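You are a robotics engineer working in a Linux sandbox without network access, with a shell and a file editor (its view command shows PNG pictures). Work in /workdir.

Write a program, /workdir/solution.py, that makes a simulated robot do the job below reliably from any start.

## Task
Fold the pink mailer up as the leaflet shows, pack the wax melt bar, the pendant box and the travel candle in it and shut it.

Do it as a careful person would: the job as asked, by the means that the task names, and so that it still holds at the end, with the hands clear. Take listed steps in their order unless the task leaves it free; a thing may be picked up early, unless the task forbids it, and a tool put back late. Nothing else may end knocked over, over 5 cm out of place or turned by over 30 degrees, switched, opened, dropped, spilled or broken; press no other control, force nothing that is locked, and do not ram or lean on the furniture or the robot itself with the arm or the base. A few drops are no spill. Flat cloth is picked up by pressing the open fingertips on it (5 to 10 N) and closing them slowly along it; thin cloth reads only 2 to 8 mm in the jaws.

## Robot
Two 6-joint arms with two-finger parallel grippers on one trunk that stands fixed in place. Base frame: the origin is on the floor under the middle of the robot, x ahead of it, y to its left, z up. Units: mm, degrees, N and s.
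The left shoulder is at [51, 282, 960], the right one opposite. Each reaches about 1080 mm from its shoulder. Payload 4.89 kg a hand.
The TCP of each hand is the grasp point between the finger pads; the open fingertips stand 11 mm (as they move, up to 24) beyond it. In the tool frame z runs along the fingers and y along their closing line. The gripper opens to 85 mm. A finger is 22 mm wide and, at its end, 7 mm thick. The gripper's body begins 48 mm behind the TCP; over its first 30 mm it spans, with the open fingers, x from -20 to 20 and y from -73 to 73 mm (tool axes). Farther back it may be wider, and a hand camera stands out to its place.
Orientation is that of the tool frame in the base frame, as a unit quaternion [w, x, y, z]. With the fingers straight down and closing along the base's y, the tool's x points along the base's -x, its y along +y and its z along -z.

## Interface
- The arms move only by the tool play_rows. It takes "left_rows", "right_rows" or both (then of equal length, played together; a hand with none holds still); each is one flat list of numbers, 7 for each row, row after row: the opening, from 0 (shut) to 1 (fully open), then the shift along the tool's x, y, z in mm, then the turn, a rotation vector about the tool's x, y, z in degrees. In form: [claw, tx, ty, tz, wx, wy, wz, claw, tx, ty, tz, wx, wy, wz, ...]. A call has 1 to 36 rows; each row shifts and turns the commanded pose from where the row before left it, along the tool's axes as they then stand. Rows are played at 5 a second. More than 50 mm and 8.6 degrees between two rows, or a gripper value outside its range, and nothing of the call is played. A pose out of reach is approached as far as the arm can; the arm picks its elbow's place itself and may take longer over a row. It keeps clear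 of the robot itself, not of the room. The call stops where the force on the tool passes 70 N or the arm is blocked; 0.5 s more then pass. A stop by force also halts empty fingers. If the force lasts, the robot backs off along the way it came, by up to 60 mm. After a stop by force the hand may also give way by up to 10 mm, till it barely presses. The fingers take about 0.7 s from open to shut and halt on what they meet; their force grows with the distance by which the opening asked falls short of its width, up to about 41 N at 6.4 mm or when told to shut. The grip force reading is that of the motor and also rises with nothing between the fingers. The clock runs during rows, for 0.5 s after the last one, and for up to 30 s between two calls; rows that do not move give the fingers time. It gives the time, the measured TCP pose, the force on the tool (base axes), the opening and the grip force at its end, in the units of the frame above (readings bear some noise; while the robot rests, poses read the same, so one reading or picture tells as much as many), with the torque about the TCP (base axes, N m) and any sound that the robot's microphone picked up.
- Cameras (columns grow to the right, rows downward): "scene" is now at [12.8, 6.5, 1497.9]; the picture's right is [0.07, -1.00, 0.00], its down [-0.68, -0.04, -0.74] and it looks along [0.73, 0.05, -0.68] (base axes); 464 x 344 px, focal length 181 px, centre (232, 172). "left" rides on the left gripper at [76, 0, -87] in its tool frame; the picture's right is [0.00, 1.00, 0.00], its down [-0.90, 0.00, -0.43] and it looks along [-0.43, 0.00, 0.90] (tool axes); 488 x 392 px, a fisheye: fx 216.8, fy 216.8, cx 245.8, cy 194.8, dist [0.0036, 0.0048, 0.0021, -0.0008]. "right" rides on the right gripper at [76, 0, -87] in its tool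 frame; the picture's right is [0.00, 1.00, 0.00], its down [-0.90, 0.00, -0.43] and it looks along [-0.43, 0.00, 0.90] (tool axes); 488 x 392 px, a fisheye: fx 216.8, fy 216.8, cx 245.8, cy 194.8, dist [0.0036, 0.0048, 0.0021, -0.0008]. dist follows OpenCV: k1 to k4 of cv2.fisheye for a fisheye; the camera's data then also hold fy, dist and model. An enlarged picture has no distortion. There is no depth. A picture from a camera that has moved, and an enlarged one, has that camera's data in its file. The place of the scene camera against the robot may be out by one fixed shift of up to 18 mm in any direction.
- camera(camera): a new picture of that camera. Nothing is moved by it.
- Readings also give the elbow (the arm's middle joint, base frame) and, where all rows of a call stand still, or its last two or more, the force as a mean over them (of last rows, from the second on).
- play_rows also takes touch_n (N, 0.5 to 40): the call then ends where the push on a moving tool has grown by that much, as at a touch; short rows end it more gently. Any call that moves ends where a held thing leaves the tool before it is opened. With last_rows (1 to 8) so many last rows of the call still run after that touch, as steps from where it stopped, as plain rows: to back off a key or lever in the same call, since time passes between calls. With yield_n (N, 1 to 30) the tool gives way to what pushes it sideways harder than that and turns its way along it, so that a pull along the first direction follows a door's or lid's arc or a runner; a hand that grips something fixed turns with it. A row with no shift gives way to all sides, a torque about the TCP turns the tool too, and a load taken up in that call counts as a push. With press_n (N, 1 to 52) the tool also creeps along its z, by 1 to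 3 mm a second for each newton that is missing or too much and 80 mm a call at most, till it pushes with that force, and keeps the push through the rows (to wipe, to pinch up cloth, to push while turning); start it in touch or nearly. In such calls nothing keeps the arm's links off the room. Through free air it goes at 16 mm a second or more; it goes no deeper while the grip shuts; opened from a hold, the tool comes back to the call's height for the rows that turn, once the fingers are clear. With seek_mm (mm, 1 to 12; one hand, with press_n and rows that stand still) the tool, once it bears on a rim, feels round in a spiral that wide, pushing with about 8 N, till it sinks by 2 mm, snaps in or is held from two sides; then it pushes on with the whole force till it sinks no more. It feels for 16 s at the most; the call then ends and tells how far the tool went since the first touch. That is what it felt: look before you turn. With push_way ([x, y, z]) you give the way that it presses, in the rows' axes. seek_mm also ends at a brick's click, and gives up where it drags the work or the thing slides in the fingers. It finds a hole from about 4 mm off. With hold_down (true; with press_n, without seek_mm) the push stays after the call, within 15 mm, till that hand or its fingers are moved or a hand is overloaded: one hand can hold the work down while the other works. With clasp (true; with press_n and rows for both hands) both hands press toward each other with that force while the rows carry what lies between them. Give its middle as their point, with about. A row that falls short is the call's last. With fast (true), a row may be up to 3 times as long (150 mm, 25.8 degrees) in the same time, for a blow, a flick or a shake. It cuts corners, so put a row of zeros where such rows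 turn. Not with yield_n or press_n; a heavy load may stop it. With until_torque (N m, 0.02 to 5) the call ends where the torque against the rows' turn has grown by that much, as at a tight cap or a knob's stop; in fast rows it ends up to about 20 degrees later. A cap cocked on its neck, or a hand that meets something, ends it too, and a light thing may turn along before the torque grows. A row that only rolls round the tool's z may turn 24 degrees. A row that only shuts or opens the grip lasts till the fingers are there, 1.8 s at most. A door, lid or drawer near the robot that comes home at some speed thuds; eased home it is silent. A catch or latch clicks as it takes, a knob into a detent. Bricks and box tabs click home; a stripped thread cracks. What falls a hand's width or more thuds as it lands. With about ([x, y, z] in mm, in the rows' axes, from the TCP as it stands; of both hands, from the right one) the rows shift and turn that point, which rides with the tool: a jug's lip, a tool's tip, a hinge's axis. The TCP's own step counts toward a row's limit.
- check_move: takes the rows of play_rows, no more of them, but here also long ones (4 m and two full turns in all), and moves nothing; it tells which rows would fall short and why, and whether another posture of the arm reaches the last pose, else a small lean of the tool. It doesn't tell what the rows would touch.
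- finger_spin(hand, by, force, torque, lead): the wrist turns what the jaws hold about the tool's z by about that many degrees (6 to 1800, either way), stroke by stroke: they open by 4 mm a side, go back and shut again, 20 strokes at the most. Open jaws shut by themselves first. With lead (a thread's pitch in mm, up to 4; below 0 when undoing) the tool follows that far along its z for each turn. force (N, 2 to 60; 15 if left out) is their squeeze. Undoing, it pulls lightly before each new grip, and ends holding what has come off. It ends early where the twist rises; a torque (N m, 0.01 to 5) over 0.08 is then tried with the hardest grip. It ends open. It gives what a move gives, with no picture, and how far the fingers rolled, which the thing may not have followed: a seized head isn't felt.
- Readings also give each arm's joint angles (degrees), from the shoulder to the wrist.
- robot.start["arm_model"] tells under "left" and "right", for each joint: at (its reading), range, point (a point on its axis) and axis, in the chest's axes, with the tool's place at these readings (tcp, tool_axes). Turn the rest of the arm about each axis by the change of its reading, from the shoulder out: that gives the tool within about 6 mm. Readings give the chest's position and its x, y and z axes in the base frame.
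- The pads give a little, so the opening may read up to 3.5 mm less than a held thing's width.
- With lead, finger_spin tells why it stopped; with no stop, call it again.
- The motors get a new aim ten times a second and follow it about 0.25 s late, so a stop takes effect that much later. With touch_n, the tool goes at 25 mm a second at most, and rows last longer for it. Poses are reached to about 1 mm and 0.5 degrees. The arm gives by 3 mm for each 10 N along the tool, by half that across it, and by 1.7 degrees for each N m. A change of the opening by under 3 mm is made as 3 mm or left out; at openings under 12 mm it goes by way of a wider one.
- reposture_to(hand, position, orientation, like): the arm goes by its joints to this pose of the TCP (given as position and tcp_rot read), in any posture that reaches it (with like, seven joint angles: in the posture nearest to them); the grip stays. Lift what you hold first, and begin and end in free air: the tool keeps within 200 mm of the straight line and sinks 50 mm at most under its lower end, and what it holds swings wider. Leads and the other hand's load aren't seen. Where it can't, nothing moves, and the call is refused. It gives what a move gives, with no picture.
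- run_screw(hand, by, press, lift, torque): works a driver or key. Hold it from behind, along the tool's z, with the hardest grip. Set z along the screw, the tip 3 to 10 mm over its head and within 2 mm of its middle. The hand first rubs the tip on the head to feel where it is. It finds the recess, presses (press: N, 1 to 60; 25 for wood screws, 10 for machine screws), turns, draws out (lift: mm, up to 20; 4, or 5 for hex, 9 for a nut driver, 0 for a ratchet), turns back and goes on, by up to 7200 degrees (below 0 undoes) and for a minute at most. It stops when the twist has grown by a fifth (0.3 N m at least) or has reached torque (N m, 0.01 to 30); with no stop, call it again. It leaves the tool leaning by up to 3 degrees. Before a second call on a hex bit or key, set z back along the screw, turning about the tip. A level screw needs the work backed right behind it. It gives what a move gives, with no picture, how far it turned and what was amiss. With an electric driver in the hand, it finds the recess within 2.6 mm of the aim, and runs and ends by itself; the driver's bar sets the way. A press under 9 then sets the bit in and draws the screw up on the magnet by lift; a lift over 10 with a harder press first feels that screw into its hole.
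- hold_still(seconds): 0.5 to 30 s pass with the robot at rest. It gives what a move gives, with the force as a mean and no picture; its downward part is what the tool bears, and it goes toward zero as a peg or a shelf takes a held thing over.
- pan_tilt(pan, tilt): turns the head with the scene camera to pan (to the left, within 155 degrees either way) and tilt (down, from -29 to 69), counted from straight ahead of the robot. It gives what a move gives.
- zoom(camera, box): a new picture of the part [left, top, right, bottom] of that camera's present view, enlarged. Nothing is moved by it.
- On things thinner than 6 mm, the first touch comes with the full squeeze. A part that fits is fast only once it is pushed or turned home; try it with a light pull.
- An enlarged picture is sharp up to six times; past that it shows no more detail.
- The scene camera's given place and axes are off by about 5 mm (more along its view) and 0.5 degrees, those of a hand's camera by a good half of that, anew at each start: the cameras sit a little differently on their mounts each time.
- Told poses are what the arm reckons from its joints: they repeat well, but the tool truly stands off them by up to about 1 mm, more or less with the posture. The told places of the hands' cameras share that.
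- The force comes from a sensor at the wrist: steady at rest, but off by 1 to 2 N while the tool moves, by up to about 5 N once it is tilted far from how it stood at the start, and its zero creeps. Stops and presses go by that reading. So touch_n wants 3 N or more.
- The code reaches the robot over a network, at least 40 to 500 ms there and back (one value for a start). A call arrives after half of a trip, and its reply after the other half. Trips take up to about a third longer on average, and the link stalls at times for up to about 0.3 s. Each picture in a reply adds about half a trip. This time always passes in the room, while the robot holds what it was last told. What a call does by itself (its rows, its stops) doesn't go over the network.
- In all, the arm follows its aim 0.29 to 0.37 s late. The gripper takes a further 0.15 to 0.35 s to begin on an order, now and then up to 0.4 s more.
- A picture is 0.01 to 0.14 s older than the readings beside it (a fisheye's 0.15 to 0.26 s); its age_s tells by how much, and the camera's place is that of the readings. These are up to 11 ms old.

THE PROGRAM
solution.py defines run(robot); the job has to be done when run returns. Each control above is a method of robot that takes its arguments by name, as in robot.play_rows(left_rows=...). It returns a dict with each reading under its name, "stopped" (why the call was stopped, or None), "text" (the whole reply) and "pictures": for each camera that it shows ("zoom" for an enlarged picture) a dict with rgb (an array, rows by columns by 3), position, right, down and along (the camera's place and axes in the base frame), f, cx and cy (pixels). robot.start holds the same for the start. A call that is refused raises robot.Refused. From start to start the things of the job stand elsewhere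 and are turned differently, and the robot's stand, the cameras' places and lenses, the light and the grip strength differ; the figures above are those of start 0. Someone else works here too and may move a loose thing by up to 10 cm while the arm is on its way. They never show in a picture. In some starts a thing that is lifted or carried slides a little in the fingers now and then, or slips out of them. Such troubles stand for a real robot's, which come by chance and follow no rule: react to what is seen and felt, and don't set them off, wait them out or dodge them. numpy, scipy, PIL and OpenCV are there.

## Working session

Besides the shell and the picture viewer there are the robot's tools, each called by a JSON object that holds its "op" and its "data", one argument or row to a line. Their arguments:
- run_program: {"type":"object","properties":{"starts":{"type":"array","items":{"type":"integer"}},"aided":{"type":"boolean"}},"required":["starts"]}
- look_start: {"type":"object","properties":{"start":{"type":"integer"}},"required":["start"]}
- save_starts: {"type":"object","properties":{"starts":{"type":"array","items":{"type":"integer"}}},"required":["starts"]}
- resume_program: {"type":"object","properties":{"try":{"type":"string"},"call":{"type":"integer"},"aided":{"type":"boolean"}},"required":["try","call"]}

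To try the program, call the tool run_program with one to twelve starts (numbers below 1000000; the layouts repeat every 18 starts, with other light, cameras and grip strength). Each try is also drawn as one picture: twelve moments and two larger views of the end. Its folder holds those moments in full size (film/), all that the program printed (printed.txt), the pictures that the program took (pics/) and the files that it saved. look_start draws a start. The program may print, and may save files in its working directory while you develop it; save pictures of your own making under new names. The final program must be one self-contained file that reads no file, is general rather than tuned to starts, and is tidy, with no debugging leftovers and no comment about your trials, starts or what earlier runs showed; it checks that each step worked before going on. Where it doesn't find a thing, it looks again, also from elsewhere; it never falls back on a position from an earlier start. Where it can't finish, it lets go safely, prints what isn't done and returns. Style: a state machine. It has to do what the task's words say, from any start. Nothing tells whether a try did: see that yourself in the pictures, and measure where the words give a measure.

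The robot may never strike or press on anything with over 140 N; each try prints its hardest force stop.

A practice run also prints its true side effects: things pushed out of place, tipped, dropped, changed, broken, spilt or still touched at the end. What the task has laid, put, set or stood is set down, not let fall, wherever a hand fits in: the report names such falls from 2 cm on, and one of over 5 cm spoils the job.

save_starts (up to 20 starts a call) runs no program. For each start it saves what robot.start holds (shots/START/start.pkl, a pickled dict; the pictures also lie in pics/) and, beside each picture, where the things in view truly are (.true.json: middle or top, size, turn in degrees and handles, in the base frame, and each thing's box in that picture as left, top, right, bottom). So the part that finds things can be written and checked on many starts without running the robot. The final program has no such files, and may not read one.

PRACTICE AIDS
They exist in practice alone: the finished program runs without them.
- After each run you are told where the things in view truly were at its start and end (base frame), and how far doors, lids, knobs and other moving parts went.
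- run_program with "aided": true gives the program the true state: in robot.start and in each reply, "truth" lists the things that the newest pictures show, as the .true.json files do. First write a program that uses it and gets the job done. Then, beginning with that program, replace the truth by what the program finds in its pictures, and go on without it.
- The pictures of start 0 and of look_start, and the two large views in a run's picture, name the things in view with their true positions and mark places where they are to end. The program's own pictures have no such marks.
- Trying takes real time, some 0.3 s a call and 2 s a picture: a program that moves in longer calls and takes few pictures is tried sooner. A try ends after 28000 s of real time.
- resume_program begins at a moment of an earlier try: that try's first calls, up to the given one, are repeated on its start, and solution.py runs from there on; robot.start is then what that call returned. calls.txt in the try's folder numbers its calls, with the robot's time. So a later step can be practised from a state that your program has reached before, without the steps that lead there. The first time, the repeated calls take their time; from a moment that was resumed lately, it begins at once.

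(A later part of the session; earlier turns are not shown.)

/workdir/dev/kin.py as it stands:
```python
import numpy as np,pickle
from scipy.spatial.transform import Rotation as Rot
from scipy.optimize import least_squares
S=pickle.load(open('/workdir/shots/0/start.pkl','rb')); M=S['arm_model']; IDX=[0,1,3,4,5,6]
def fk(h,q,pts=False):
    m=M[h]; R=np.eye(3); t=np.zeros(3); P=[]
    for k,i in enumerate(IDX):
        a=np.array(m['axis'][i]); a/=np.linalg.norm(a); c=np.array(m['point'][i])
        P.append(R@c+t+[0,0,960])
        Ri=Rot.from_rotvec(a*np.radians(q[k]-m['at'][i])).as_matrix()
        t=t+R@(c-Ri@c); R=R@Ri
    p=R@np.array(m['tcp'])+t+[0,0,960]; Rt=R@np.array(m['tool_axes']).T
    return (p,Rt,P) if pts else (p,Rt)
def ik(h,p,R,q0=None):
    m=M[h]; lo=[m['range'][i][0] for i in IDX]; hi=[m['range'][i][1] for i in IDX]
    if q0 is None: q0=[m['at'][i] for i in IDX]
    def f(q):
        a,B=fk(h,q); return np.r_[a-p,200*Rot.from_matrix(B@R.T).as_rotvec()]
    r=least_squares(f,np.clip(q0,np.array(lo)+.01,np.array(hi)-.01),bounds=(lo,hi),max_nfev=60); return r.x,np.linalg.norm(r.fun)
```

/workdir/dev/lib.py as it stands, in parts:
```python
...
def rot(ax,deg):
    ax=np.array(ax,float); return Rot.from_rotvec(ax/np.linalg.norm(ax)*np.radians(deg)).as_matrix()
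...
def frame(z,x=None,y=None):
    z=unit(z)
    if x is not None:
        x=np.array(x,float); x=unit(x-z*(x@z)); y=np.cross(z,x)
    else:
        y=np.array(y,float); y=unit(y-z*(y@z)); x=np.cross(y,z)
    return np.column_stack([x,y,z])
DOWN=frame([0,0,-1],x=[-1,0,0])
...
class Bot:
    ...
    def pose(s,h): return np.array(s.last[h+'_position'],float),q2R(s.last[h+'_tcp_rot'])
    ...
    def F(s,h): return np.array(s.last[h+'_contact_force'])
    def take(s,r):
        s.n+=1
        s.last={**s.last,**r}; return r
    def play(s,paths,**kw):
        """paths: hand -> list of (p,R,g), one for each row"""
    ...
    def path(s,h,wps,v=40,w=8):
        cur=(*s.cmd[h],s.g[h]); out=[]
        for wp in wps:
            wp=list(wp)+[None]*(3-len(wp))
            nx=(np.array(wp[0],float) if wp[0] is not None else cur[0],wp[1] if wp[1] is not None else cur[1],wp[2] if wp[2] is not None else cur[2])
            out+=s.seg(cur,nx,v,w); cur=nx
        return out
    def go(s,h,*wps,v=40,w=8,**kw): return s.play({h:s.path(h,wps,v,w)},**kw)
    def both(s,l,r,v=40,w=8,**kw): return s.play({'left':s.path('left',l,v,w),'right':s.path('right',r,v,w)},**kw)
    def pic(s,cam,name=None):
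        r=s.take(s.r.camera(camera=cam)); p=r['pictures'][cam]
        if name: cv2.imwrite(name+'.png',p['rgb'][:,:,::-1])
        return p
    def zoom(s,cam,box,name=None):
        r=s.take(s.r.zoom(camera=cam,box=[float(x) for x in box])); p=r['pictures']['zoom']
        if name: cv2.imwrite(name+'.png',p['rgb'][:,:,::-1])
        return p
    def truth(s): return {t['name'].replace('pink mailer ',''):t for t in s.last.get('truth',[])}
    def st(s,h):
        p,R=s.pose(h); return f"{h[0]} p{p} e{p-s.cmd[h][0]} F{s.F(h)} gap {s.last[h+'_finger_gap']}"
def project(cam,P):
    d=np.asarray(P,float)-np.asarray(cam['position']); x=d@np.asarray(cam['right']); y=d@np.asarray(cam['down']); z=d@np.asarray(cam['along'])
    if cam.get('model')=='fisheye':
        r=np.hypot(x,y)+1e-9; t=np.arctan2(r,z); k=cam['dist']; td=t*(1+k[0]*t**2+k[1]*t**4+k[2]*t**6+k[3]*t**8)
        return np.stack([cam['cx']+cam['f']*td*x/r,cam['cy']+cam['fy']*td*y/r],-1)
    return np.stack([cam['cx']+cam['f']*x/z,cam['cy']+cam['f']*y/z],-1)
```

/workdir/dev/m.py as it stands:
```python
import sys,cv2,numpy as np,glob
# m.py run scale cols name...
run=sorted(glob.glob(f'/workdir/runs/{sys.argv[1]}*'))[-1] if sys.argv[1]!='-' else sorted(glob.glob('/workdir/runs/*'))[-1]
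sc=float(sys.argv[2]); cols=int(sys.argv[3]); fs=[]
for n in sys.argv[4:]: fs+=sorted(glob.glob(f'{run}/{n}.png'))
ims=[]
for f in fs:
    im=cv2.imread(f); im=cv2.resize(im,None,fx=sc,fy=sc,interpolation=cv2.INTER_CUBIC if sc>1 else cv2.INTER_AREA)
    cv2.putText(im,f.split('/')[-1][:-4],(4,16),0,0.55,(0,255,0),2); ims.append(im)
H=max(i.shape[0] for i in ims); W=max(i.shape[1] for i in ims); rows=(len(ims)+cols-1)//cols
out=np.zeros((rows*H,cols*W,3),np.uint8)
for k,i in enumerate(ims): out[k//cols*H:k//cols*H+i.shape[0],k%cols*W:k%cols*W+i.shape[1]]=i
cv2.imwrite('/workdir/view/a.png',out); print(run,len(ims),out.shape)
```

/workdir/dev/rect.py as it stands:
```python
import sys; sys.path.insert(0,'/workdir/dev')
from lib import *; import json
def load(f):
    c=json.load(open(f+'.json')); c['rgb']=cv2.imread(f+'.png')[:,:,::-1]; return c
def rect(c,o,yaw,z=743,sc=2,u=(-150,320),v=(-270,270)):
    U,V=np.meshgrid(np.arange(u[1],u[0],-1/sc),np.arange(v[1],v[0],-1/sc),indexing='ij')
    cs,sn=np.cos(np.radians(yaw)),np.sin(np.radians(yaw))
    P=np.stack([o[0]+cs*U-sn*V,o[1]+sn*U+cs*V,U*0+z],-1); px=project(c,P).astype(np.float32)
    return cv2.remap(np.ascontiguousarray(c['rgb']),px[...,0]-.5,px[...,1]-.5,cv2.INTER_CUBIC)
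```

View /workdir/view/a.png

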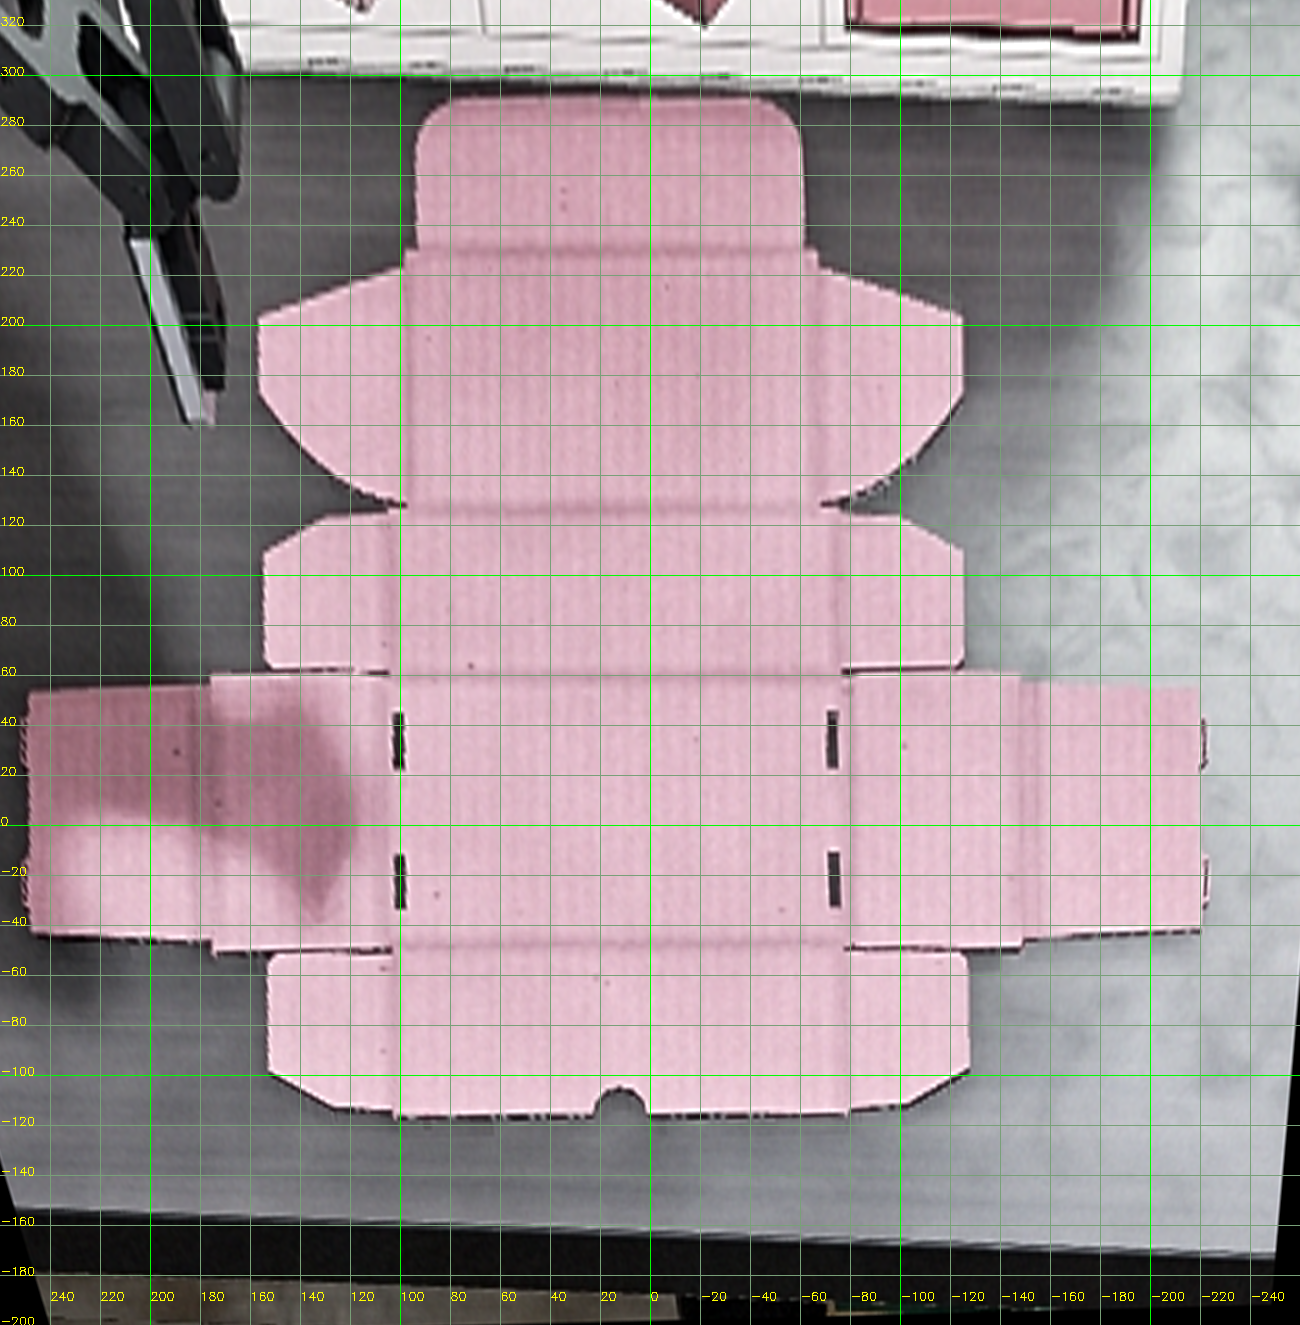

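```bash
cd /workdir
cat >> dev/lib.py <<'E'
class Box:
    def __init__(s,x,y,yaw): s.o=np.array([x,y,740.]); s.yaw=yaw; s.R=rot([0,0,1],yaw)
    def __call__(s,u,v,z): return s.o+s.R@np.array([u,v,z],float)
    def inv(s,p): return s.R.T@(np.array(p)-s.o)
def boxtruth(b):
    t=b.truth()['pink mailer']; return Box(t['centre'][0],t['centre'][1],t['yaw']+90)
SH={'left front ear':'LFE','right front ear':'RFE','left back ear':'LBE','right back ear':'RBE','front wall':'F','back wall':'B','left outer wall':'LO','right outer wall':'RO','left wall top':'LT','right wall top':'RT','left inner wall':'LI','right inner wall':'RI','lid':'lid','left lid wing':'LW','right lid wing':'RW','tuck flap':'T'}
def angles(b):
    T=b.truth(); m=T.get('pink mailer',{})
    return ' '.join(f"{v}={T[k]['now']:.0f}" for k,v in SH.items() if k in T)+f" @{m.get('centre')} {m.get('yaw')} t{m.get('tilt')}"
def snap(b,name,P=None,half=30):
    cam=b.r.start['pictures']['scene'] if 'scene' in b.r.start['pictures'] else b.scene
    c=project(cam,P); b.zoom('scene',[c[0]-half,c[1]-half*.74,c[0]+half,c[1]+half*.74],name)
    print(name,angles(b))
E
cat > solution.py <<'E'
import sys; sys.path.insert(0,'/workdir/dev')
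from lib import *
def run(robot):
    b=Bot(robot); B=Box(772.2,156.4,2.3); D=B.R@DOWN
    b.both([(B(0,256,120),D,0)],[(B(0,-40,120),D,0)])
    b.both([(B(0,256,35),)],[(B(0,-40,38),)])
    r=b.go('right',(B(0,-40,15),),v=2,touch_n=4); print(b.st('right'))
    r=b.go('left',(B(0,256,12),),v=2,touch_n=4); print(b.st('left'))
    zl=b.pose('left')[0][2]-740
    r=b.play({'right':[(*b.cmd['right'],0)]*5},press_n=12,hold_down=True); print(r['text'][:300]); print(b.st('right'))
    for k in range(4):
        zl+=0.5
        b.go('left',(B(0,256,zl),)); print(b.st('left'))
        if abs(b.F('left')[2])<1.2: break
    r=b.go('left',(B(0,236,zl),),v=1,touch_n=3); print(b.st('left'),B.inv(b.pose('left')[0]))
    v0=B.inv(b.pose('left')[0])[1]
    snap(b,'s0',B(0,180,30))
    for i,(dv,dz) in enumerate([(0.3,4),(1,10),(3,20),(8,35),(18,50)]):
        b.go('left',(B(0,v0-dv,zl+dz),),v=2); print(b.st('left'))
        snap(b,f's{i+1}',B(0,180,30))
E
```

```text
(no output)
```

{"op": "run_program", "data": {
  "starts": [0],
  "aided": true
}}

```text
start 0: the program ran to its end; ended at 31 s after 18 calls; force stops 0; side effects: order mailer is still touched; picture: runs/005_start0/film.png
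truly, at the start (base frame, mm): pink mailer middle [772.0, 156.0, 741.0], turned -88.0 degrees; wax melt bar middle [1012.0, -197.0, 752.0], turned -73.0 degrees; pink mailer inside top [776.0, 156.0, 743.0], turned -88.0 degrees; pendant box middle [929.0, -217.0, 752.0], turned -80.0 degrees; travel candle middle [847.0, -237.0, 752.0], turned -70.0 degrees; pink mailer left front ear middle [681.0, 266.0, 741.0], turned to -0.0 degrees (shut 90.0, open 0.0); pink mailer front wall middle [685.0, 153.0, 741.0], turned to 0.0 degrees (shut 90.0, open 0.0); pink mailer left outer wall middle [767.0, 284.0, 741.0], turned to -0.0 degrees (shut 90.0, open 0.0); pink mailer left wall top middle [765.0, 321.0, 741.0], turned to 0.0 degrees (shut 90.0, open 0.0); pink mailer left inner wall middle [764.0, 358.0, 741.0], turned to 0.0 degrees (shut 90.0, open 0.0); pink mailer right front ear middle [691.0, 39.0, 741.0], turned to -0.0 degrees (shut 90.0, open 0.0); pink mailer left back ear middle [854.0, 274.0, 741.0], turned to 0.0 degrees (shut 90.0, open 0.0); pink mailer back wall middle [860.0, 160.0, 741.0], turned to -0.0 degrees (shut 90.0, open 0.0); pink mailer right outer wall middle [778.0, 29.0, 741.0], turned to -0.0 degrees (shut 90.0, open 0.0); pink mailer right wall top middle [779.0, -8.0, 741.0], turned to 0.0 degrees (shut 90.0, open 0.0)
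truly, at the end (base frame, mm): pink mailer middle [772.0, 156.0, 741.0], turned -88.0 degrees; wax melt bar middle [1012.0, -197.0, 752.0], turned -73.0 degrees; pink mailer inside top [776.0, 157.0, 743.0], turned -88.0 degrees; pendant box middle [929.0, -217.0, 752.0], turned -80.0 degrees; travel candle middle [847.0, -237.0, 752.0], turned -70.0 degrees; pink mailer left inner wall middle [764.0, 358.0, 743.0], turned to 0.0 degrees (shut 90.0, open 0.0); pink mailer right outer wall middle [778.0, 29.0, 741.0], turned to 0.0 degrees (shut 90.0, open 0.0); pink mailer left wall top middle [765.0, 321.0, 742.0], turned to 0.1 degrees (shut 90.0, open 0.0); pink mailer front wall middle [685.0, 153.0, 742.0], turned to 0.0 degrees (shut 90.0, open 0.0); pink mailer back wall middle [860.0, 160.0, 741.0], turned to 0.0 degrees (shut 90.0, open 0.0); pink mailer right front ear middle [691.0, 39.0, 742.0], turned to 0.0 degrees (shut 90.0, open 0.0); pink mailer right back ear middle [864.0, 46.0, 742.0], turned to 0.0 degrees (shut 90.0, open 0.0); pink mailer left outer wall middle [767.0, 284.0, 742.0], turned to 0.7 degrees (shut 90.0, open 0.0); pink mailer right wall top middle [779.0, -8.0, 741.0], turned to -0.0 degrees (shut 90.0, open 0.0); pink mailer left back ear middle [854.0, 274.0, 742.0], turned to 0.0 degrees (shut 90.0, open 0.0); pink mailer left front ear middle [681.0, 266.0, 742.0], turned to 0.0 degrees (shut 90.0, open 0.0)
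truly, parts that move: pink mailer left front ear turns from 90 (shut) to 0 (open) degrees: -0 at the start, -0 to -0 on the way, 0 at the end; pink mailer front wall turns from 90 (shut) to 0 (open) degrees: 0 at the start, 0 to 0 on the way, 0 at the end; pink mailer left outer wall turns from 90 (shut) to 0 (open) degrees: -0 at the start, -0 to 0.7 on the way, 0.7 at the end; pink mailer left wall top turns from 90 (shut) to 0 (open) degrees: 0 at the start, 0 to 0.1 on the way, 0.1 at the end; pink mailer left inner wall turns from 90 (shut) to 0 (open) degrees: 0 at the start, 0 to 0 on the way, 0 at the end; pink mailer right front ear turns from 90 (shut) to 0 (open) degrees: -0 at the start, -0 to -0 on the way, 0 at the end; pink mailer left back ear turns from 90 (shut) to 0 (open) degrees: 0 at the start, 0 to 0 on the way, 0 at the end; pink mailer back wall turns from 90 (shut) to 0 (open) degrees: -0 at the start, -0 to -0 on the way, 0 at the end
  stopped: stopped in row 8 (right hand): the force on the tool changed by as much as was asked; the commanded pose now lies on the row's line, as far along as the tool got
r p[774.3 116.  768.8] e[0. 0. 0.] F[ 0.3 -0.2  1.4] gap 0.0
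  stopped: stopped in row 8 (left hand): the force on the tool changed by as much as was asked; the commanded pose now lies on the row's line, as far along as the tool got
l p[761.4 411.8 764.2] e[0. 0. 0.] F[ 0.4 -0.1  1. ] gap 0.0
clock: 11.5
left_position: [761.2, 411.7, 764.5]
left_tcp_rot: [0.002, -0.02, 1.0, 0.0]
left_contact_force: [-0.1, 0.2, 0.5]
left_mean force: [0.07, -0.02, 0.71]
left_torque: [-0.04, 0.0, 0.0]
left_finger_gap: 0.0
left_grip_force: 33.1
left_joint angles: [-10.3, 43.9, 0.0, 87.7, 131.8, 90.0, -8.0]
l
r p[774.3 116.  768.5] e[0. 0. 0.] F[-2.8 -2.2 11.2] gap 0.0
l p[761.9 411.6 764.7] e[-0.  -0.6  0. ] F[0.2 0.  0.3] gap 0.0
  stopped: stopped in row 18 (left hand): the force on the tool changed by as much as was asked; the commanded pose now lies on the row's line, as far along as the tool got
l p[762.5 396.6 765. ] e[0. 0. 0.] F[0.4 1.2 0.2] gap 0.0 [ -0.1 240.4  25. ]
s0 LFE=0 RFE=0 LBE=0 RBE=0 F=0 B=-0 LO=0 RO=0 LT=0 RT=-0 LI=0 @[772.0, 156.0, 741.0] -88.0 t0
l p[762.1 396.8 768.7] e[-0.5  0.5  0. ] F[ 0.  -0.1 -0.2] gap 0.0
s1 LFE=0 RFE=0 LBE=0 RBE=0 F=0 B=-0 LO=1 RO=0 LT=0 RT=-0 LI=0 @[772.0, 156.0, 741.0] -88.0 t0
l p[762.8 395.8 774.7] e[0.2 0.2 0. ] F[ 0.1 -0.3 -0.4] gap 0.0
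s2 LFE=0 RFE=0 LBE=0 RBE=0 F=0 B=-0 LO=1 RO=0 LT=0 RT=-0 LI=0 @[772.0, 156.0, 741.0] -88.0 t0
l p[762.2 394.3 784.8] e[-0.5  0.7  0.1] F[-0.1 -0.2  0. ] gap 0.0
s3 LFE=0 RFE=0 LBE=0 RBE=0 F=0 B=0 LO=1 RO=0 LT=0 RT=-0 LI=0 @[772.0, 156.0, 741.0] -88.0 t0
l p[762.4 389.  800.6] e[-0.5  0.4  0.9] F[-0.1  0.2  0. ] gap 0.0
s4 LFE=0 RFE=0 LBE=0 RBE=0 F=0 B=0 LO=1 RO=0 LT=0 RT=-0 LI=0 @[772.0, 156.0, 741.0] -88.0 t0
l p[763.  379.4 814.9] e[-0.3  0.8  0.2] F[ 0.2  0.3 -0.6] gap 0.0
s5 LFE=0 RFE=0 LBE=0 RBE=0 F=0 B=0 LO=1 RO=0 LT=0 RT=-0 LI=0 @[772.0, 156.0, 741.0] -88.0 t0
```

```bash
cd /workdir; cat > solution.py <<'E'
import sys; sys.path.insert(0,'/workdir/dev')
from lib import *
def run(robot):
    b=Bot(robot); B=Box(772.2,156.4,2.3); D=B.R@DOWN
    b.both([(B(0,256,120),D,0)],[(B(0,-40,120),D,0)])
    b.both([(B(0,250,25),)],[(B(0,-40,29),)])
    r=b.play({'right':[(*b.cmd['right'],0)]*5},press_n=15,hold_down=True); print(b.st('right'))
    zl=25
    for v0 in (240,239,238):
        b.go('left',(B(0,v0,zl),),v=2); print(b.st('left'),B.inv(b.pose('left')[0]))
    snap(b,'s0',B(0,180,30))
    for i,(dv,dz) in enumerate([(0.3,4),(1,10),(3,20),(8,35),(18,50),(40,70)]):
        b.go('left',(B(0,v0-dv,zl+dz),),v=2); print(b.st('left'))
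        snap(b,f's{i+1}',B(0,180,30))
E
```

```text
(no output)
```

{"op": "run_program", "data": {
  "starts": [0],
  "aided": true
}}

```text
start 0: the program ran to its end; ended at 29 s after 19 calls; force stops 0; side effects: order mailer is still touched; picture: runs/006_start0/film.png
truly, at the start (base frame, mm): pink mailer middle [772.0, 156.0, 741.0], turned -88.0 degrees; wax melt bar middle [1012.0, -197.0, 752.0], turned -73.0 degrees; pink mailer inside top [776.0, 156.0, 743.0], turned -88.0 degrees; pendant box middle [929.0, -217.0, 752.0], turned -80.0 degrees; travel candle middle [847.0, -237.0, 752.0], turned -70.0 degrees; pink mailer left front ear middle [681.0, 266.0, 741.0], turned to -0.0 degrees (shut 90.0, open 0.0); pink mailer front wall middle [685.0, 153.0, 741.0], turned to 0.0 degrees (shut 90.0, open 0.0); pink mailer left outer wall middle [767.0, 284.0, 741.0], turned to -0.0 degrees (shut 90.0, open 0.0); pink mailer left wall top middle [765.0, 321.0, 741.0], turned to 0.0 degrees (shut 90.0, open 0.0); pink mailer left inner wall middle [764.0, 358.0, 741.0], turned to 0.0 degrees (shut 90.0, open 0.0); pink mailer right front ear middle [691.0, 39.0, 741.0], turned to -0.0 degrees (shut 90.0, open 0.0); pink mailer left back ear middle [854.0, 274.0, 741.0], turned to 0.0 degrees (shut 90.0, open 0.0); pink mailer back wall middle [860.0, 160.0, 741.0], turned to -0.0 degrees (shut 90.0, open 0.0); pink mailer right outer wall middle [778.0, 29.0, 741.0], turned to -0.0 degrees (shut 90.0, open 0.0); pink mailer right wall top middle [779.0, -8.0, 741.0], turned to 0.0 degrees (shut 90.0, open 0.0)
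truly, at the end (base frame, mm): pink mailer middle [773.0, 156.0, 741.0], turned -88.0 degrees; wax melt bar middle [1012.0, -197.0, 752.0], turned -73.0 degrees; pink mailer inside top [777.0, 156.0, 743.0], turned -88.0 degrees; pendant box middle [929.0, -217.0, 752.0], turned -80.0 degrees; travel candle middle [847.0, -237.0, 752.0], turned -70.0 degrees; pink mailer left inner wall middle [764.0, 356.0, 752.0], turned to 2.6 degrees (shut 90.0, open 0.0); pink mailer right outer wall middle [778.0, 29.0, 742.0], turned to 0.0 degrees (shut 90.0, open 0.0); pink mailer left wall top middle [766.0, 321.0, 742.0], turned to 12.5 degrees (shut 90.0, open 0.0); pink mailer front wall middle [685.0, 153.0, 742.0], turned to 0.0 degrees (shut 90.0, open 0.0); pink mailer back wall middle [861.0, 160.0, 741.0], turned to 0.0 degrees (shut 90.0, open 0.0); pink mailer right front ear middle [691.0, 39.0, 742.0], turned to 0.0 degrees (shut 90.0, open 0.0); pink mailer left outer wall middle [767.0, 284.0, 741.0], turned to -0.0 degrees (shut 90.0, open 0.0); pink mailer right back ear middle [864.0, 46.0, 742.0], turned to 0.0 degrees (shut 90.0, open 0.0); pink mailer right wall top middle [779.0, -9.0, 742.0], turned to -0.0 degrees (shut 90.0, open 0.0); pink mailer left front ear middle [681.0, 266.0, 742.0], turned to 0.0 degrees (shut 90.0, open 0.0); pink mailer left back ear middle [854.0, 274.0, 742.0], turned to 0.0 degrees (shut 90.0, open 0.0)
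truly, parts that move: pink mailer left front ear turns from 90 (shut) to 0 (open) degrees: -0 at the start, -0 to -0 on the way, 0 at the end; pink mailer front wall turns from 90 (shut) to 0 (open) degrees: 0 at the start, 0 to 0 on the way, 0 at the end; pink mailer left outer wall turns from 90 (shut) to 0 (open) degrees: -0 at the start, -0 to 3.5 on the way, -0 at the end; pink mailer left wall top turns from 90 (shut) to 0 (open) degrees: 0 at the start, 0 to 23.1 on the way, 12.5 at the end; pink mailer left inner wall turns from 90 (shut) to 0 (open) degrees: 0 at the start, 0 to 16.1 on the way, 2.6 at the end; pink mailer right front ear turns from 90 (shut) to 0 (open) degrees: -0 at the start, -0 to -0 on the way, 0 at the end; pink mailer left back ear turns from 90 (shut) to 0 (open) degrees: 0 at the start, 0 to 0 on the way, 0 at the end; pink mailer back wall turns from 90 (shut) to 0 (open) degrees: -0 at the start, -0 to -0 on the way, 0 at the end
r p[774.  115.7 768.4] e[0. 0. 0.] F[-3.8 -2.3 14.7] gap 0.0
l p[761.9 396.4 765.5] e[-0.7  0.2  0.5] F[0.1 2.2 0.4] gap 0.0 [ -0.7 240.2  25.5]
l p[762.4 396.2 765.4] e[-0.2  1.   0.4] F[-1.5  3.8  1.2] gap 0.0 [ -0.2 240.   25.4]
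l p[762.4 395.9 765.4] e[-0.2  1.7  0.4] F[-0.3  6.5  1.4] gap 0.0 [ -0.2 239.7  25.4]
s0 LFE=0 RFE=0 LBE=0 RBE=0 F=0 B=0 LO=-0 RO=0 LT=-0 RT=-0 LI=0 @[772.0, 156.0, 741.0] -88.0 t0
l p[762.5 395.6 769.4] e[-0.2  1.7  0.4] F[0.1 6.1 0.1] gap 0.0
s1 LFE=0 RFE=0 LBE=0 RBE=0 F=0 B=0 LO=0 RO=0 LT=2 RT=-0 LI=2 @[772.0, 156.0, 741.0] -88.0 t0
l p[762.4 395.  774.9] e[-0.3  1.8 -0.1] F[-0.3  5.8  0.1] gap 0.0
s2 LFE=0 RFE=0 LBE=0 RBE=0 F=0 B=0 LO=0 RO=0 LT=4 RT=-0 LI=4 @[772.0, 156.0, 741.0] -88.0 t0
l p[762.7 392.7 786. ] e[-0.1  1.5  1. ] F[-0.5  5.5  0.5] gap 0.0
s3 LFE=0 RFE=0 LBE=0 RBE=0 F=0 B=0 LO=1 RO=0 LT=8 RT=-0 LI=8 @[773.0, 156.0, 741.0] -88.0 t0
l p[762.8 388.  800.6] e[-0.2  1.8  0.6] F[0.5 5.  0.9] gap 0.0
s4 LFE=0 RFE=0 LBE=0 RBE=0 F=0 B=0 LO=4 RO=0 LT=12 RT=-0 LI=12 @[773.0, 156.0, 741.0] -88.0 t0
l p[763.1 377.6 815.7] e[-0.3  1.4  0.7] F[0.4 4.3 1.2] gap 0.0
s5 LFE=0 RFE=0 LBE=0 RBE=0 F=0 B=0 LO=3 RO=0 LT=23 RT=-0 LI=16 @[773.0, 156.0, 741.0] -88.0 t0
l p[763.9 353.4 834.9] e[-0.4 -0.8 -0.1] F[-0.2  0.1 -0.2] gap 0.0
s6 LFE=0 RFE=0 LBE=0 RBE=0 F=0 B=0 LO=-0 RO=0 LT=12 RT=-0 LI=3 @[773.0, 156.0, 741.0] -88.0 t0
```

```bash
cd /workdir; python3 dev/m.py - 1 3 's[0-5]'
```

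```text
/workdir/runs/006_start0 6 (688, 1392, 3)
```

View /workdir/view/a.png

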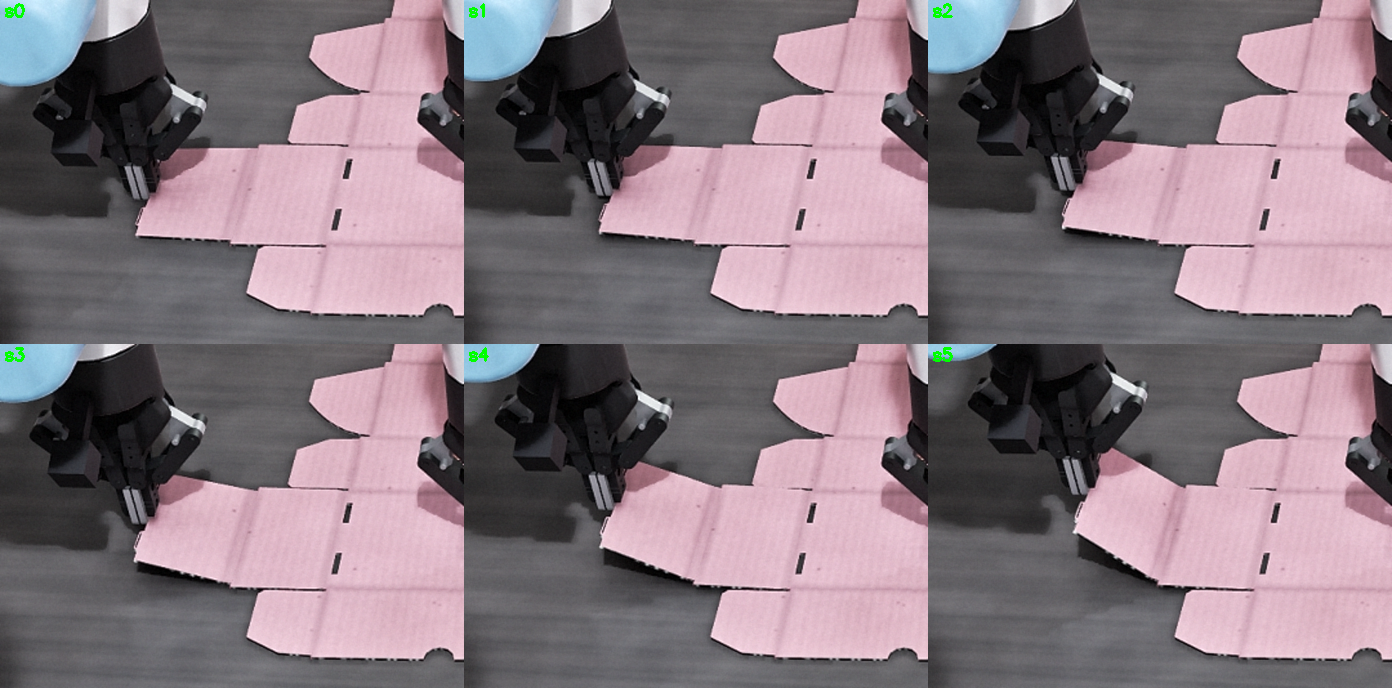

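```bash
cd /workdir
cat > solution.py <<'E'
import sys; sys.path.insert(0,'/workdir/dev')
from lib import *
def run(robot):
    b=Bot(robot); B=Box(772.2,156.4,2.3); D=B.R@DOWN
    b.both([([600,100,1000],DOWN,0)],[([600,-180,960],frame([0,1,0],x=[0,0,1])@rot([0,1,0],25.5),0)])
    for nm,R,g in (('g1',DOWN,0),('g2',DOWN@rot([0,0,1],-90),0),('g3',DOWN@rot([0,0,1],-90),1)):
        b.go('left',([600,100,1000],R,g),(None,None,g),(None,None,g),(None,None,g))
        c=b.pic('right'); x=project(c,[600,100,1080]); b.zoom('right',[x[0]-95,x[1]-76,x[0]+95,x[1]+76],nm); print(b.st('left'))
    b.go('right',([600,-250,1000],DOWN,0))
    DR=B.R@rot([1,0,0],25)@DOWN
    tip=lambda p,R: p-R[:,2]*24.4
    b.both([(B(-140,45,120),D,0)],[(tip(B(30,-60,100),DR),DR,0)])
    b.both([(B(-137,45,25),)],[(tip(B(30,-60,8),DR),)])
    r=b.play({'right':[(*b.cmd['right'],0)]*5},press_n=15,hold_down=True,push_way=list(DR.T@[0,0,-1])); print(b.st('right'))
    r=b.go('left',(B(-128,45,25),),v=1,touch_n=3); print(b.st('left'),B.inv(b.pose('left')[0]))
    u0=B.inv(b.pose('left')[0])[0]; L=68
    P=[(B(u0+2+L*(1-np.cos(a)),45,25+L*np.sin(a)*.92),D,0) for a in np.radians(np.arange(0,51,5))]
    b.play({'left':P}); print(b.st('left')); snap(b,'s0',B(-50,0,30))
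    z=25+45
    for i,u in enumerate((-95,-80,-67,-55,-45,-35)):
        b.go('left',(B(u,45,z),),v=5); print(b.st('left')); snap(b,f's{i+1}',B(-50,0,30))
        b.go('left',(B(u-35,45,z),),v=10); snap(b,f'r{i+1}',B(-50,0,30))
    b.take(robot.hold_still(seconds=20)); snap(b,f'r7',B(-50,0,30))
E
```

```text
(no output)
```

{"op": "run_program", "data": {
  "starts": [0],
  "aided": true
}}

```text
start 0: the program ran to its end; ended at 86 s after 43 calls; force stops 0; side effects: order mailer is still touched; picture: runs/007_start0/film.png
truly, at the start (base frame, mm): pink mailer middle [772.0, 156.0, 741.0], turned -88.0 degrees; wax melt bar middle [1012.0, -197.0, 752.0], turned -73.0 degrees; pink mailer inside top [776.0, 156.0, 743.0], turned -88.0 degrees; pendant box middle [929.0, -217.0, 752.0], turned -80.0 degrees; travel candle middle [847.0, -237.0, 752.0], turned -70.0 degrees; pink mailer left front ear middle [681.0, 266.0, 741.0], turned to -0.0 degrees (shut 90.0, open 0.0); pink mailer front wall middle [685.0, 153.0, 741.0], turned to 0.0 degrees (shut 90.0, open 0.0); pink mailer left outer wall middle [767.0, 284.0, 741.0], turned to -0.0 degrees (shut 90.0, open 0.0); pink mailer left wall top middle [765.0, 321.0, 741.0], turned to 0.0 degrees (shut 90.0, open 0.0); pink mailer left inner wall middle [764.0, 358.0, 741.0], turned to 0.0 degrees (shut 90.0, open 0.0); pink mailer right front ear middle [691.0, 39.0, 741.0], turned to -0.0 degrees (shut 90.0, open 0.0); pink mailer left back ear middle [854.0, 274.0, 741.0], turned to 0.0 degrees (shut 90.0, open 0.0); pink mailer back wall middle [860.0, 160.0, 741.0], turned to -0.0 degrees (shut 90.0, open 0.0); pink mailer right outer wall middle [778.0, 29.0, 741.0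], turned to -0.0 degrees (shut 90.0, open 0.0); pink mailer right wall top middle [779.0, -8.0, 741.0], turned to 0.0 degrees (shut 90.0, open 0.0)
truly, at the end (base frame, mm): pink mailer middle [774.0, 157.0, 741.0], turned -88.0 degrees; wax melt bar middle [1012.0, -197.0, 752.0], turned -73.0 degrees; pink mailer inside top [778.0, 157.0, 743.0], turned -88.0 degrees; pendant box middle [929.0, -217.0, 752.0], turned -80.0 degrees; travel candle middle [847.0, -237.0, 752.0], turned -70.0 degrees; pink mailer right outer wall middle [778.0, 30.0, 741.0], turned to 0.0 degrees (shut 90.0, open 0.0); pink mailer right back ear middle [864.0, 46.0, 742.0], turned to 0.0 degrees (shut 90.0, open 0.0); pink mailer front wall middle [687.0, 154.0, 742.0], turned to 1.1 degrees (shut 90.0, open 0.0); pink mailer back wall middle [863.0, 160.0, 741.0], turned to 0.0 degrees (shut 90.0, open 0.0); pink mailer left front ear middle [685.0, 268.0, 742.0], turned to 0.0 degrees (shut 90.0, open 0.0); pink mailer right wall top middle [779.0, -8.0, 742.0], turned to -0.0 degrees (shut 90.0, open 0.0); pink mailer right front ear middle [691.0, 41.0, 742.0], turned to 0.0 degrees (shut 90.0, open 0.0); pink mailer left outer wall middle [771.0, 284.0, 742.0], turned to -0.0 degrees (shut 90.0, open 0.0); pink mailer right inner wall middle [780.0, -44.0, 742.0], turned to -0.0 degrees (shut 90.0, open 0.0); pink mailer right lid wing middle [952.0, 55.0, 742.0], turned to 0.0 degrees (shut 90.0, open 0.0); pink mailer left wall top middle [770.0, 322.0, 742.0], turned to 0.0 degrees (shut 90.0, open 0.0)
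truly, parts that move: pink mailer left front ear turns from 90 (shut) to 0 (open) degrees: -0 at the start, -0 to -0 on the way, 0 at the end; pink mailer front wall turns from 90 (shut) to 0 (open) degrees: 0 at the start, 0 to 1.1 on the way, 1.1 at the end; pink mailer left outer wall turns from 90 (shut) to 0 (open) degrees: -0 at the start, -0 to -0 on the way, -0 at the end; pink mailer left wall top turns from 90 (shut) to 0 (open) degrees: 0 at the start, 0 to 0 on the way, 0 at the end; pink mailer left inner wall turns from 90 (shut) to 0 (open) degrees: 0 at the start, 0 to 0 on the way, 0 at the end; pink mailer right front ear turns from 90 (shut) to 0 (open) degrees: -0 at the start, -0 to -0 on the way, 0 at the end; pink mailer left back ear turns from 90 (shut) to 0 (open) degrees: 0 at the start, 0 to 0 on the way, 0 at the end; pink mailer back wall turns from 90 (shut) to 0 (open) degrees: -0 at the start, -0 to -0 on the way, 0 at the end
l p[ 599.4  100.3 1000. ] e[-0.6  0.3  0. ] F[-0.1 -0.1  0.2] gap 0.0
l p[ 599.4  100.1 1000.1] e[-0.6  0.1  0.1] F[-0.1  0.2 -0.1] gap 0.0
l p[ 599.5  100.1 1000.1] e[-0.5  0.1  0.1] F[-0.2  0.1  0.1] gap 85.1
r p[805.   87.1 766.8] e[0. 0. 0.] F[-4.7 -2.2 14.6] gap 0.0
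  stopped: stopped in row 9 (left hand): the force on the tool changed by as much as was asked; the commanded pose now lies on the row's line, as far along as the tool got
l p[638.8 196.5 766.1] e[0. 0. 0.] F[-0.2  0.1  0. ] gap 0.0 [-131.7   45.4   26.1]
l p[665.2 197.  812.5] e[ 0.1 -0.1 -0.4] F[-0.6 -0.2  0. ] gap 0.0
s0 LFE=0 RFE=0 RBE=0 F=1 B=0 LO=0 RO=0 RT=-0 RI=-0 lid=-0 RW=0 @[774.0, 157.0, 741.0] -88.0 t0
l p[675.7 197.4 809.2] e[ 0.2 -0.2 -0.8] F[-0.7  0.1  0. ] gap 0.0
s1 LFE=0 RFE=0 RBE=0 F=1 B=0 LO=-0 RO=0 RT=-0 RI=-0 lid=-0 RW=0 @[774.0, 157.0, 741.0] -88.0 t0
r1 LFE=0 RFE=0 RBE=0 F=1 B=0 LO=-0 RO=0 RT=-0 RI=-0 lid=-0 RW=0 @[774.0, 157.0, 741.0] -88.0 t0
l p[689.8 198.2 809.3] e[-0.7  0.  -0.7] F[-0.5 -0.2  0.3] gap 0.0
s2 LFE=0 RFE=0 RBE=0 F=1 B=0 LO=-0 RO=0 LT=0 RT=-0 RI=-0 RW=0 @[774.0, 157.0, 741.0] -88.0 t0
r2 LFE=0 RFE=0 RBE=0 F=1 B=0 LO=-0 RO=0 RT=-0 RI=-0 lid=-0 RW=0 @[774.0, 157.0, 741.0] -88.0 t0
l p[703.  198.3 809.1] e[-0.4 -0.4 -0.9] F[-0.1  0.2  0.2] gap 0.0
s3 LFE=0 RFE=0 RBE=0 F=1 B=0 LO=-0 RO=0 LT=0 RT=-0 RI=-0 RW=0 @[774.0, 157.0, 741.0] -88.0 t0
r3 LFE=0 RFE=0 RBE=0 F=1 B=0 LO=-0 RO=0 RT=-0 RI=-0 lid=-0 RW=0 @[774.0, 157.0, 741.0] -88.0 t0
l p[715.3 198.8 809.4] e[-0.1 -0.4 -0.6] F[-0.6 -0.5  0.4] gap 0.0
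s4 LFE=0 RFE=0 RBE=0 F=1 B=0 LO=-0 RO=0 LT=0 RT=-0 RI=-0 RW=0 @[774.0, 157.0, 741.0] -88.0 t0
r4 LFE=0 RFE=0 RBE=0 F=1 B=0 LO=-0 RO=0 RT=-0 RI=-0 lid=-0 RW=0 @[774.0, 157.0, 741.0] -88.0 t0
l p[724.9 199.4 809.5] e[-0.5 -0.2 -0.5] F[-0.5  0.   0. ] gap 0.0
s5 LFE=0 RFE=0 RBE=0 F=1 B=0 LO=-0 RO=0 LT=0 RT=-0 RI=-0 RW=0 @[774.0, 157.0, 741.0] -88.0 t0
r5 LFE=0 RFE=0 RBE=0 F=1 B=0 LO=-0 RO=0 LT=0 RT=-0 RI=-0 RW=0 @[774.0, 157.0, 741.0] -88.0 t0
l p[734.6 199.3 808.7] e[-0.8 -0.7 -1.3] F[-0.6  0.1  0. ] gap 0.0
s6 LFE=0 RFE=0 RBE=0 F=1 B=0 LO=-0 RO=0 LT=0 RT=-0 RI=-0 RW=0 @[774.0, 157.0, 741.0] -88.0 t0
r6 LFE=0 RFE=0 RBE=0 F=1 B=0 LO=-0 RO=0 LT=0 RT=-0 RI=-0 RW=0 @[774.0, 157.0, 741.0] -88.0 t0
r7 LFE=0 RFE=0 RBE=0 F=1 B=0 LO=-0 RO=0 LT=0 RT=-0 RI=-0 RW=0 @[774.0, 157.0, 741.0] -88.0 t0
```

```bash
cd /workdir; python3 dev/m.py - 1 3 'g[1-3]' s0 s3 s6
```

```text
/workdir/runs/007_start0 6 (976, 1464, 3)
```

View /workdir/view/a.png

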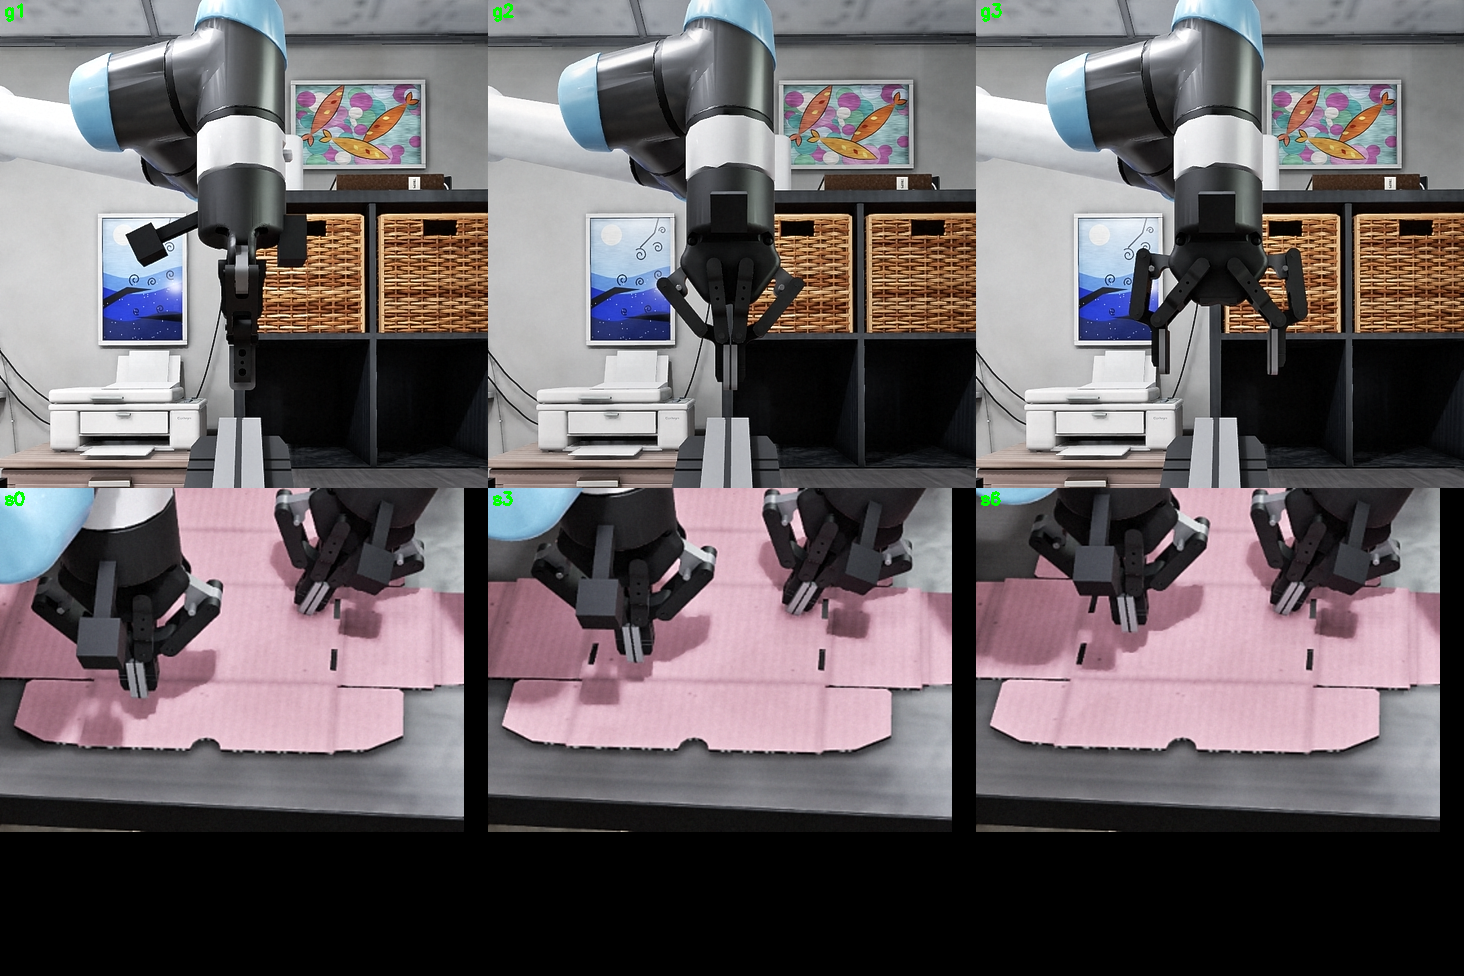

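```bash
cd /workdir; ls runs/007*/pics | grep zoom.png | head -3; python3 -c "
import sys; sys.path.insert(0,'dev')
from rect import *
import glob
out=[]
for f in sorted(glob.glob('runs/007*/pics/*zoom.png'))[:3]:
    c=load(f[:-4]); sc=3
    Z,X=np.meshgrid(np.arange(200,-10,-1/sc),np.arange(-110,90,1/sc),indexing='ij')
    px=project(c,np.stack([599.5+X,X*0+100,975.6+Z],-1)).astype(np.float32)
    a=cv2.remap(np.ascontiguousarray(c['rgb']),px[...,0]-.5,px[...,1]-.5,cv2.INTER_CUBIC)
    a=(255*(a/255.)**0.55).astype(np.uint8)
    for z in range(0,200,20): y=(200-z)*sc; cv2.line(a,(0,y),(600,y),(0,200,0),1); cv2.putText(a,str(z),(0,y),0,0.4,(255,0,0),1)
    for x in range(-100,90,20): y=(x+110)*sc; cv2.line(a,(y,0),(y,700),(0,200,0),1); cv2.putText(a,str(x),(y,625),0,0.4,(255,0,0),1)
    out.append(a)
cv2.imwrite('view/a.png',np.hstack(out)[:,:,::-1])
"
```

```text
005_zoom.png
009_zoom.png
012_zoom.png
```

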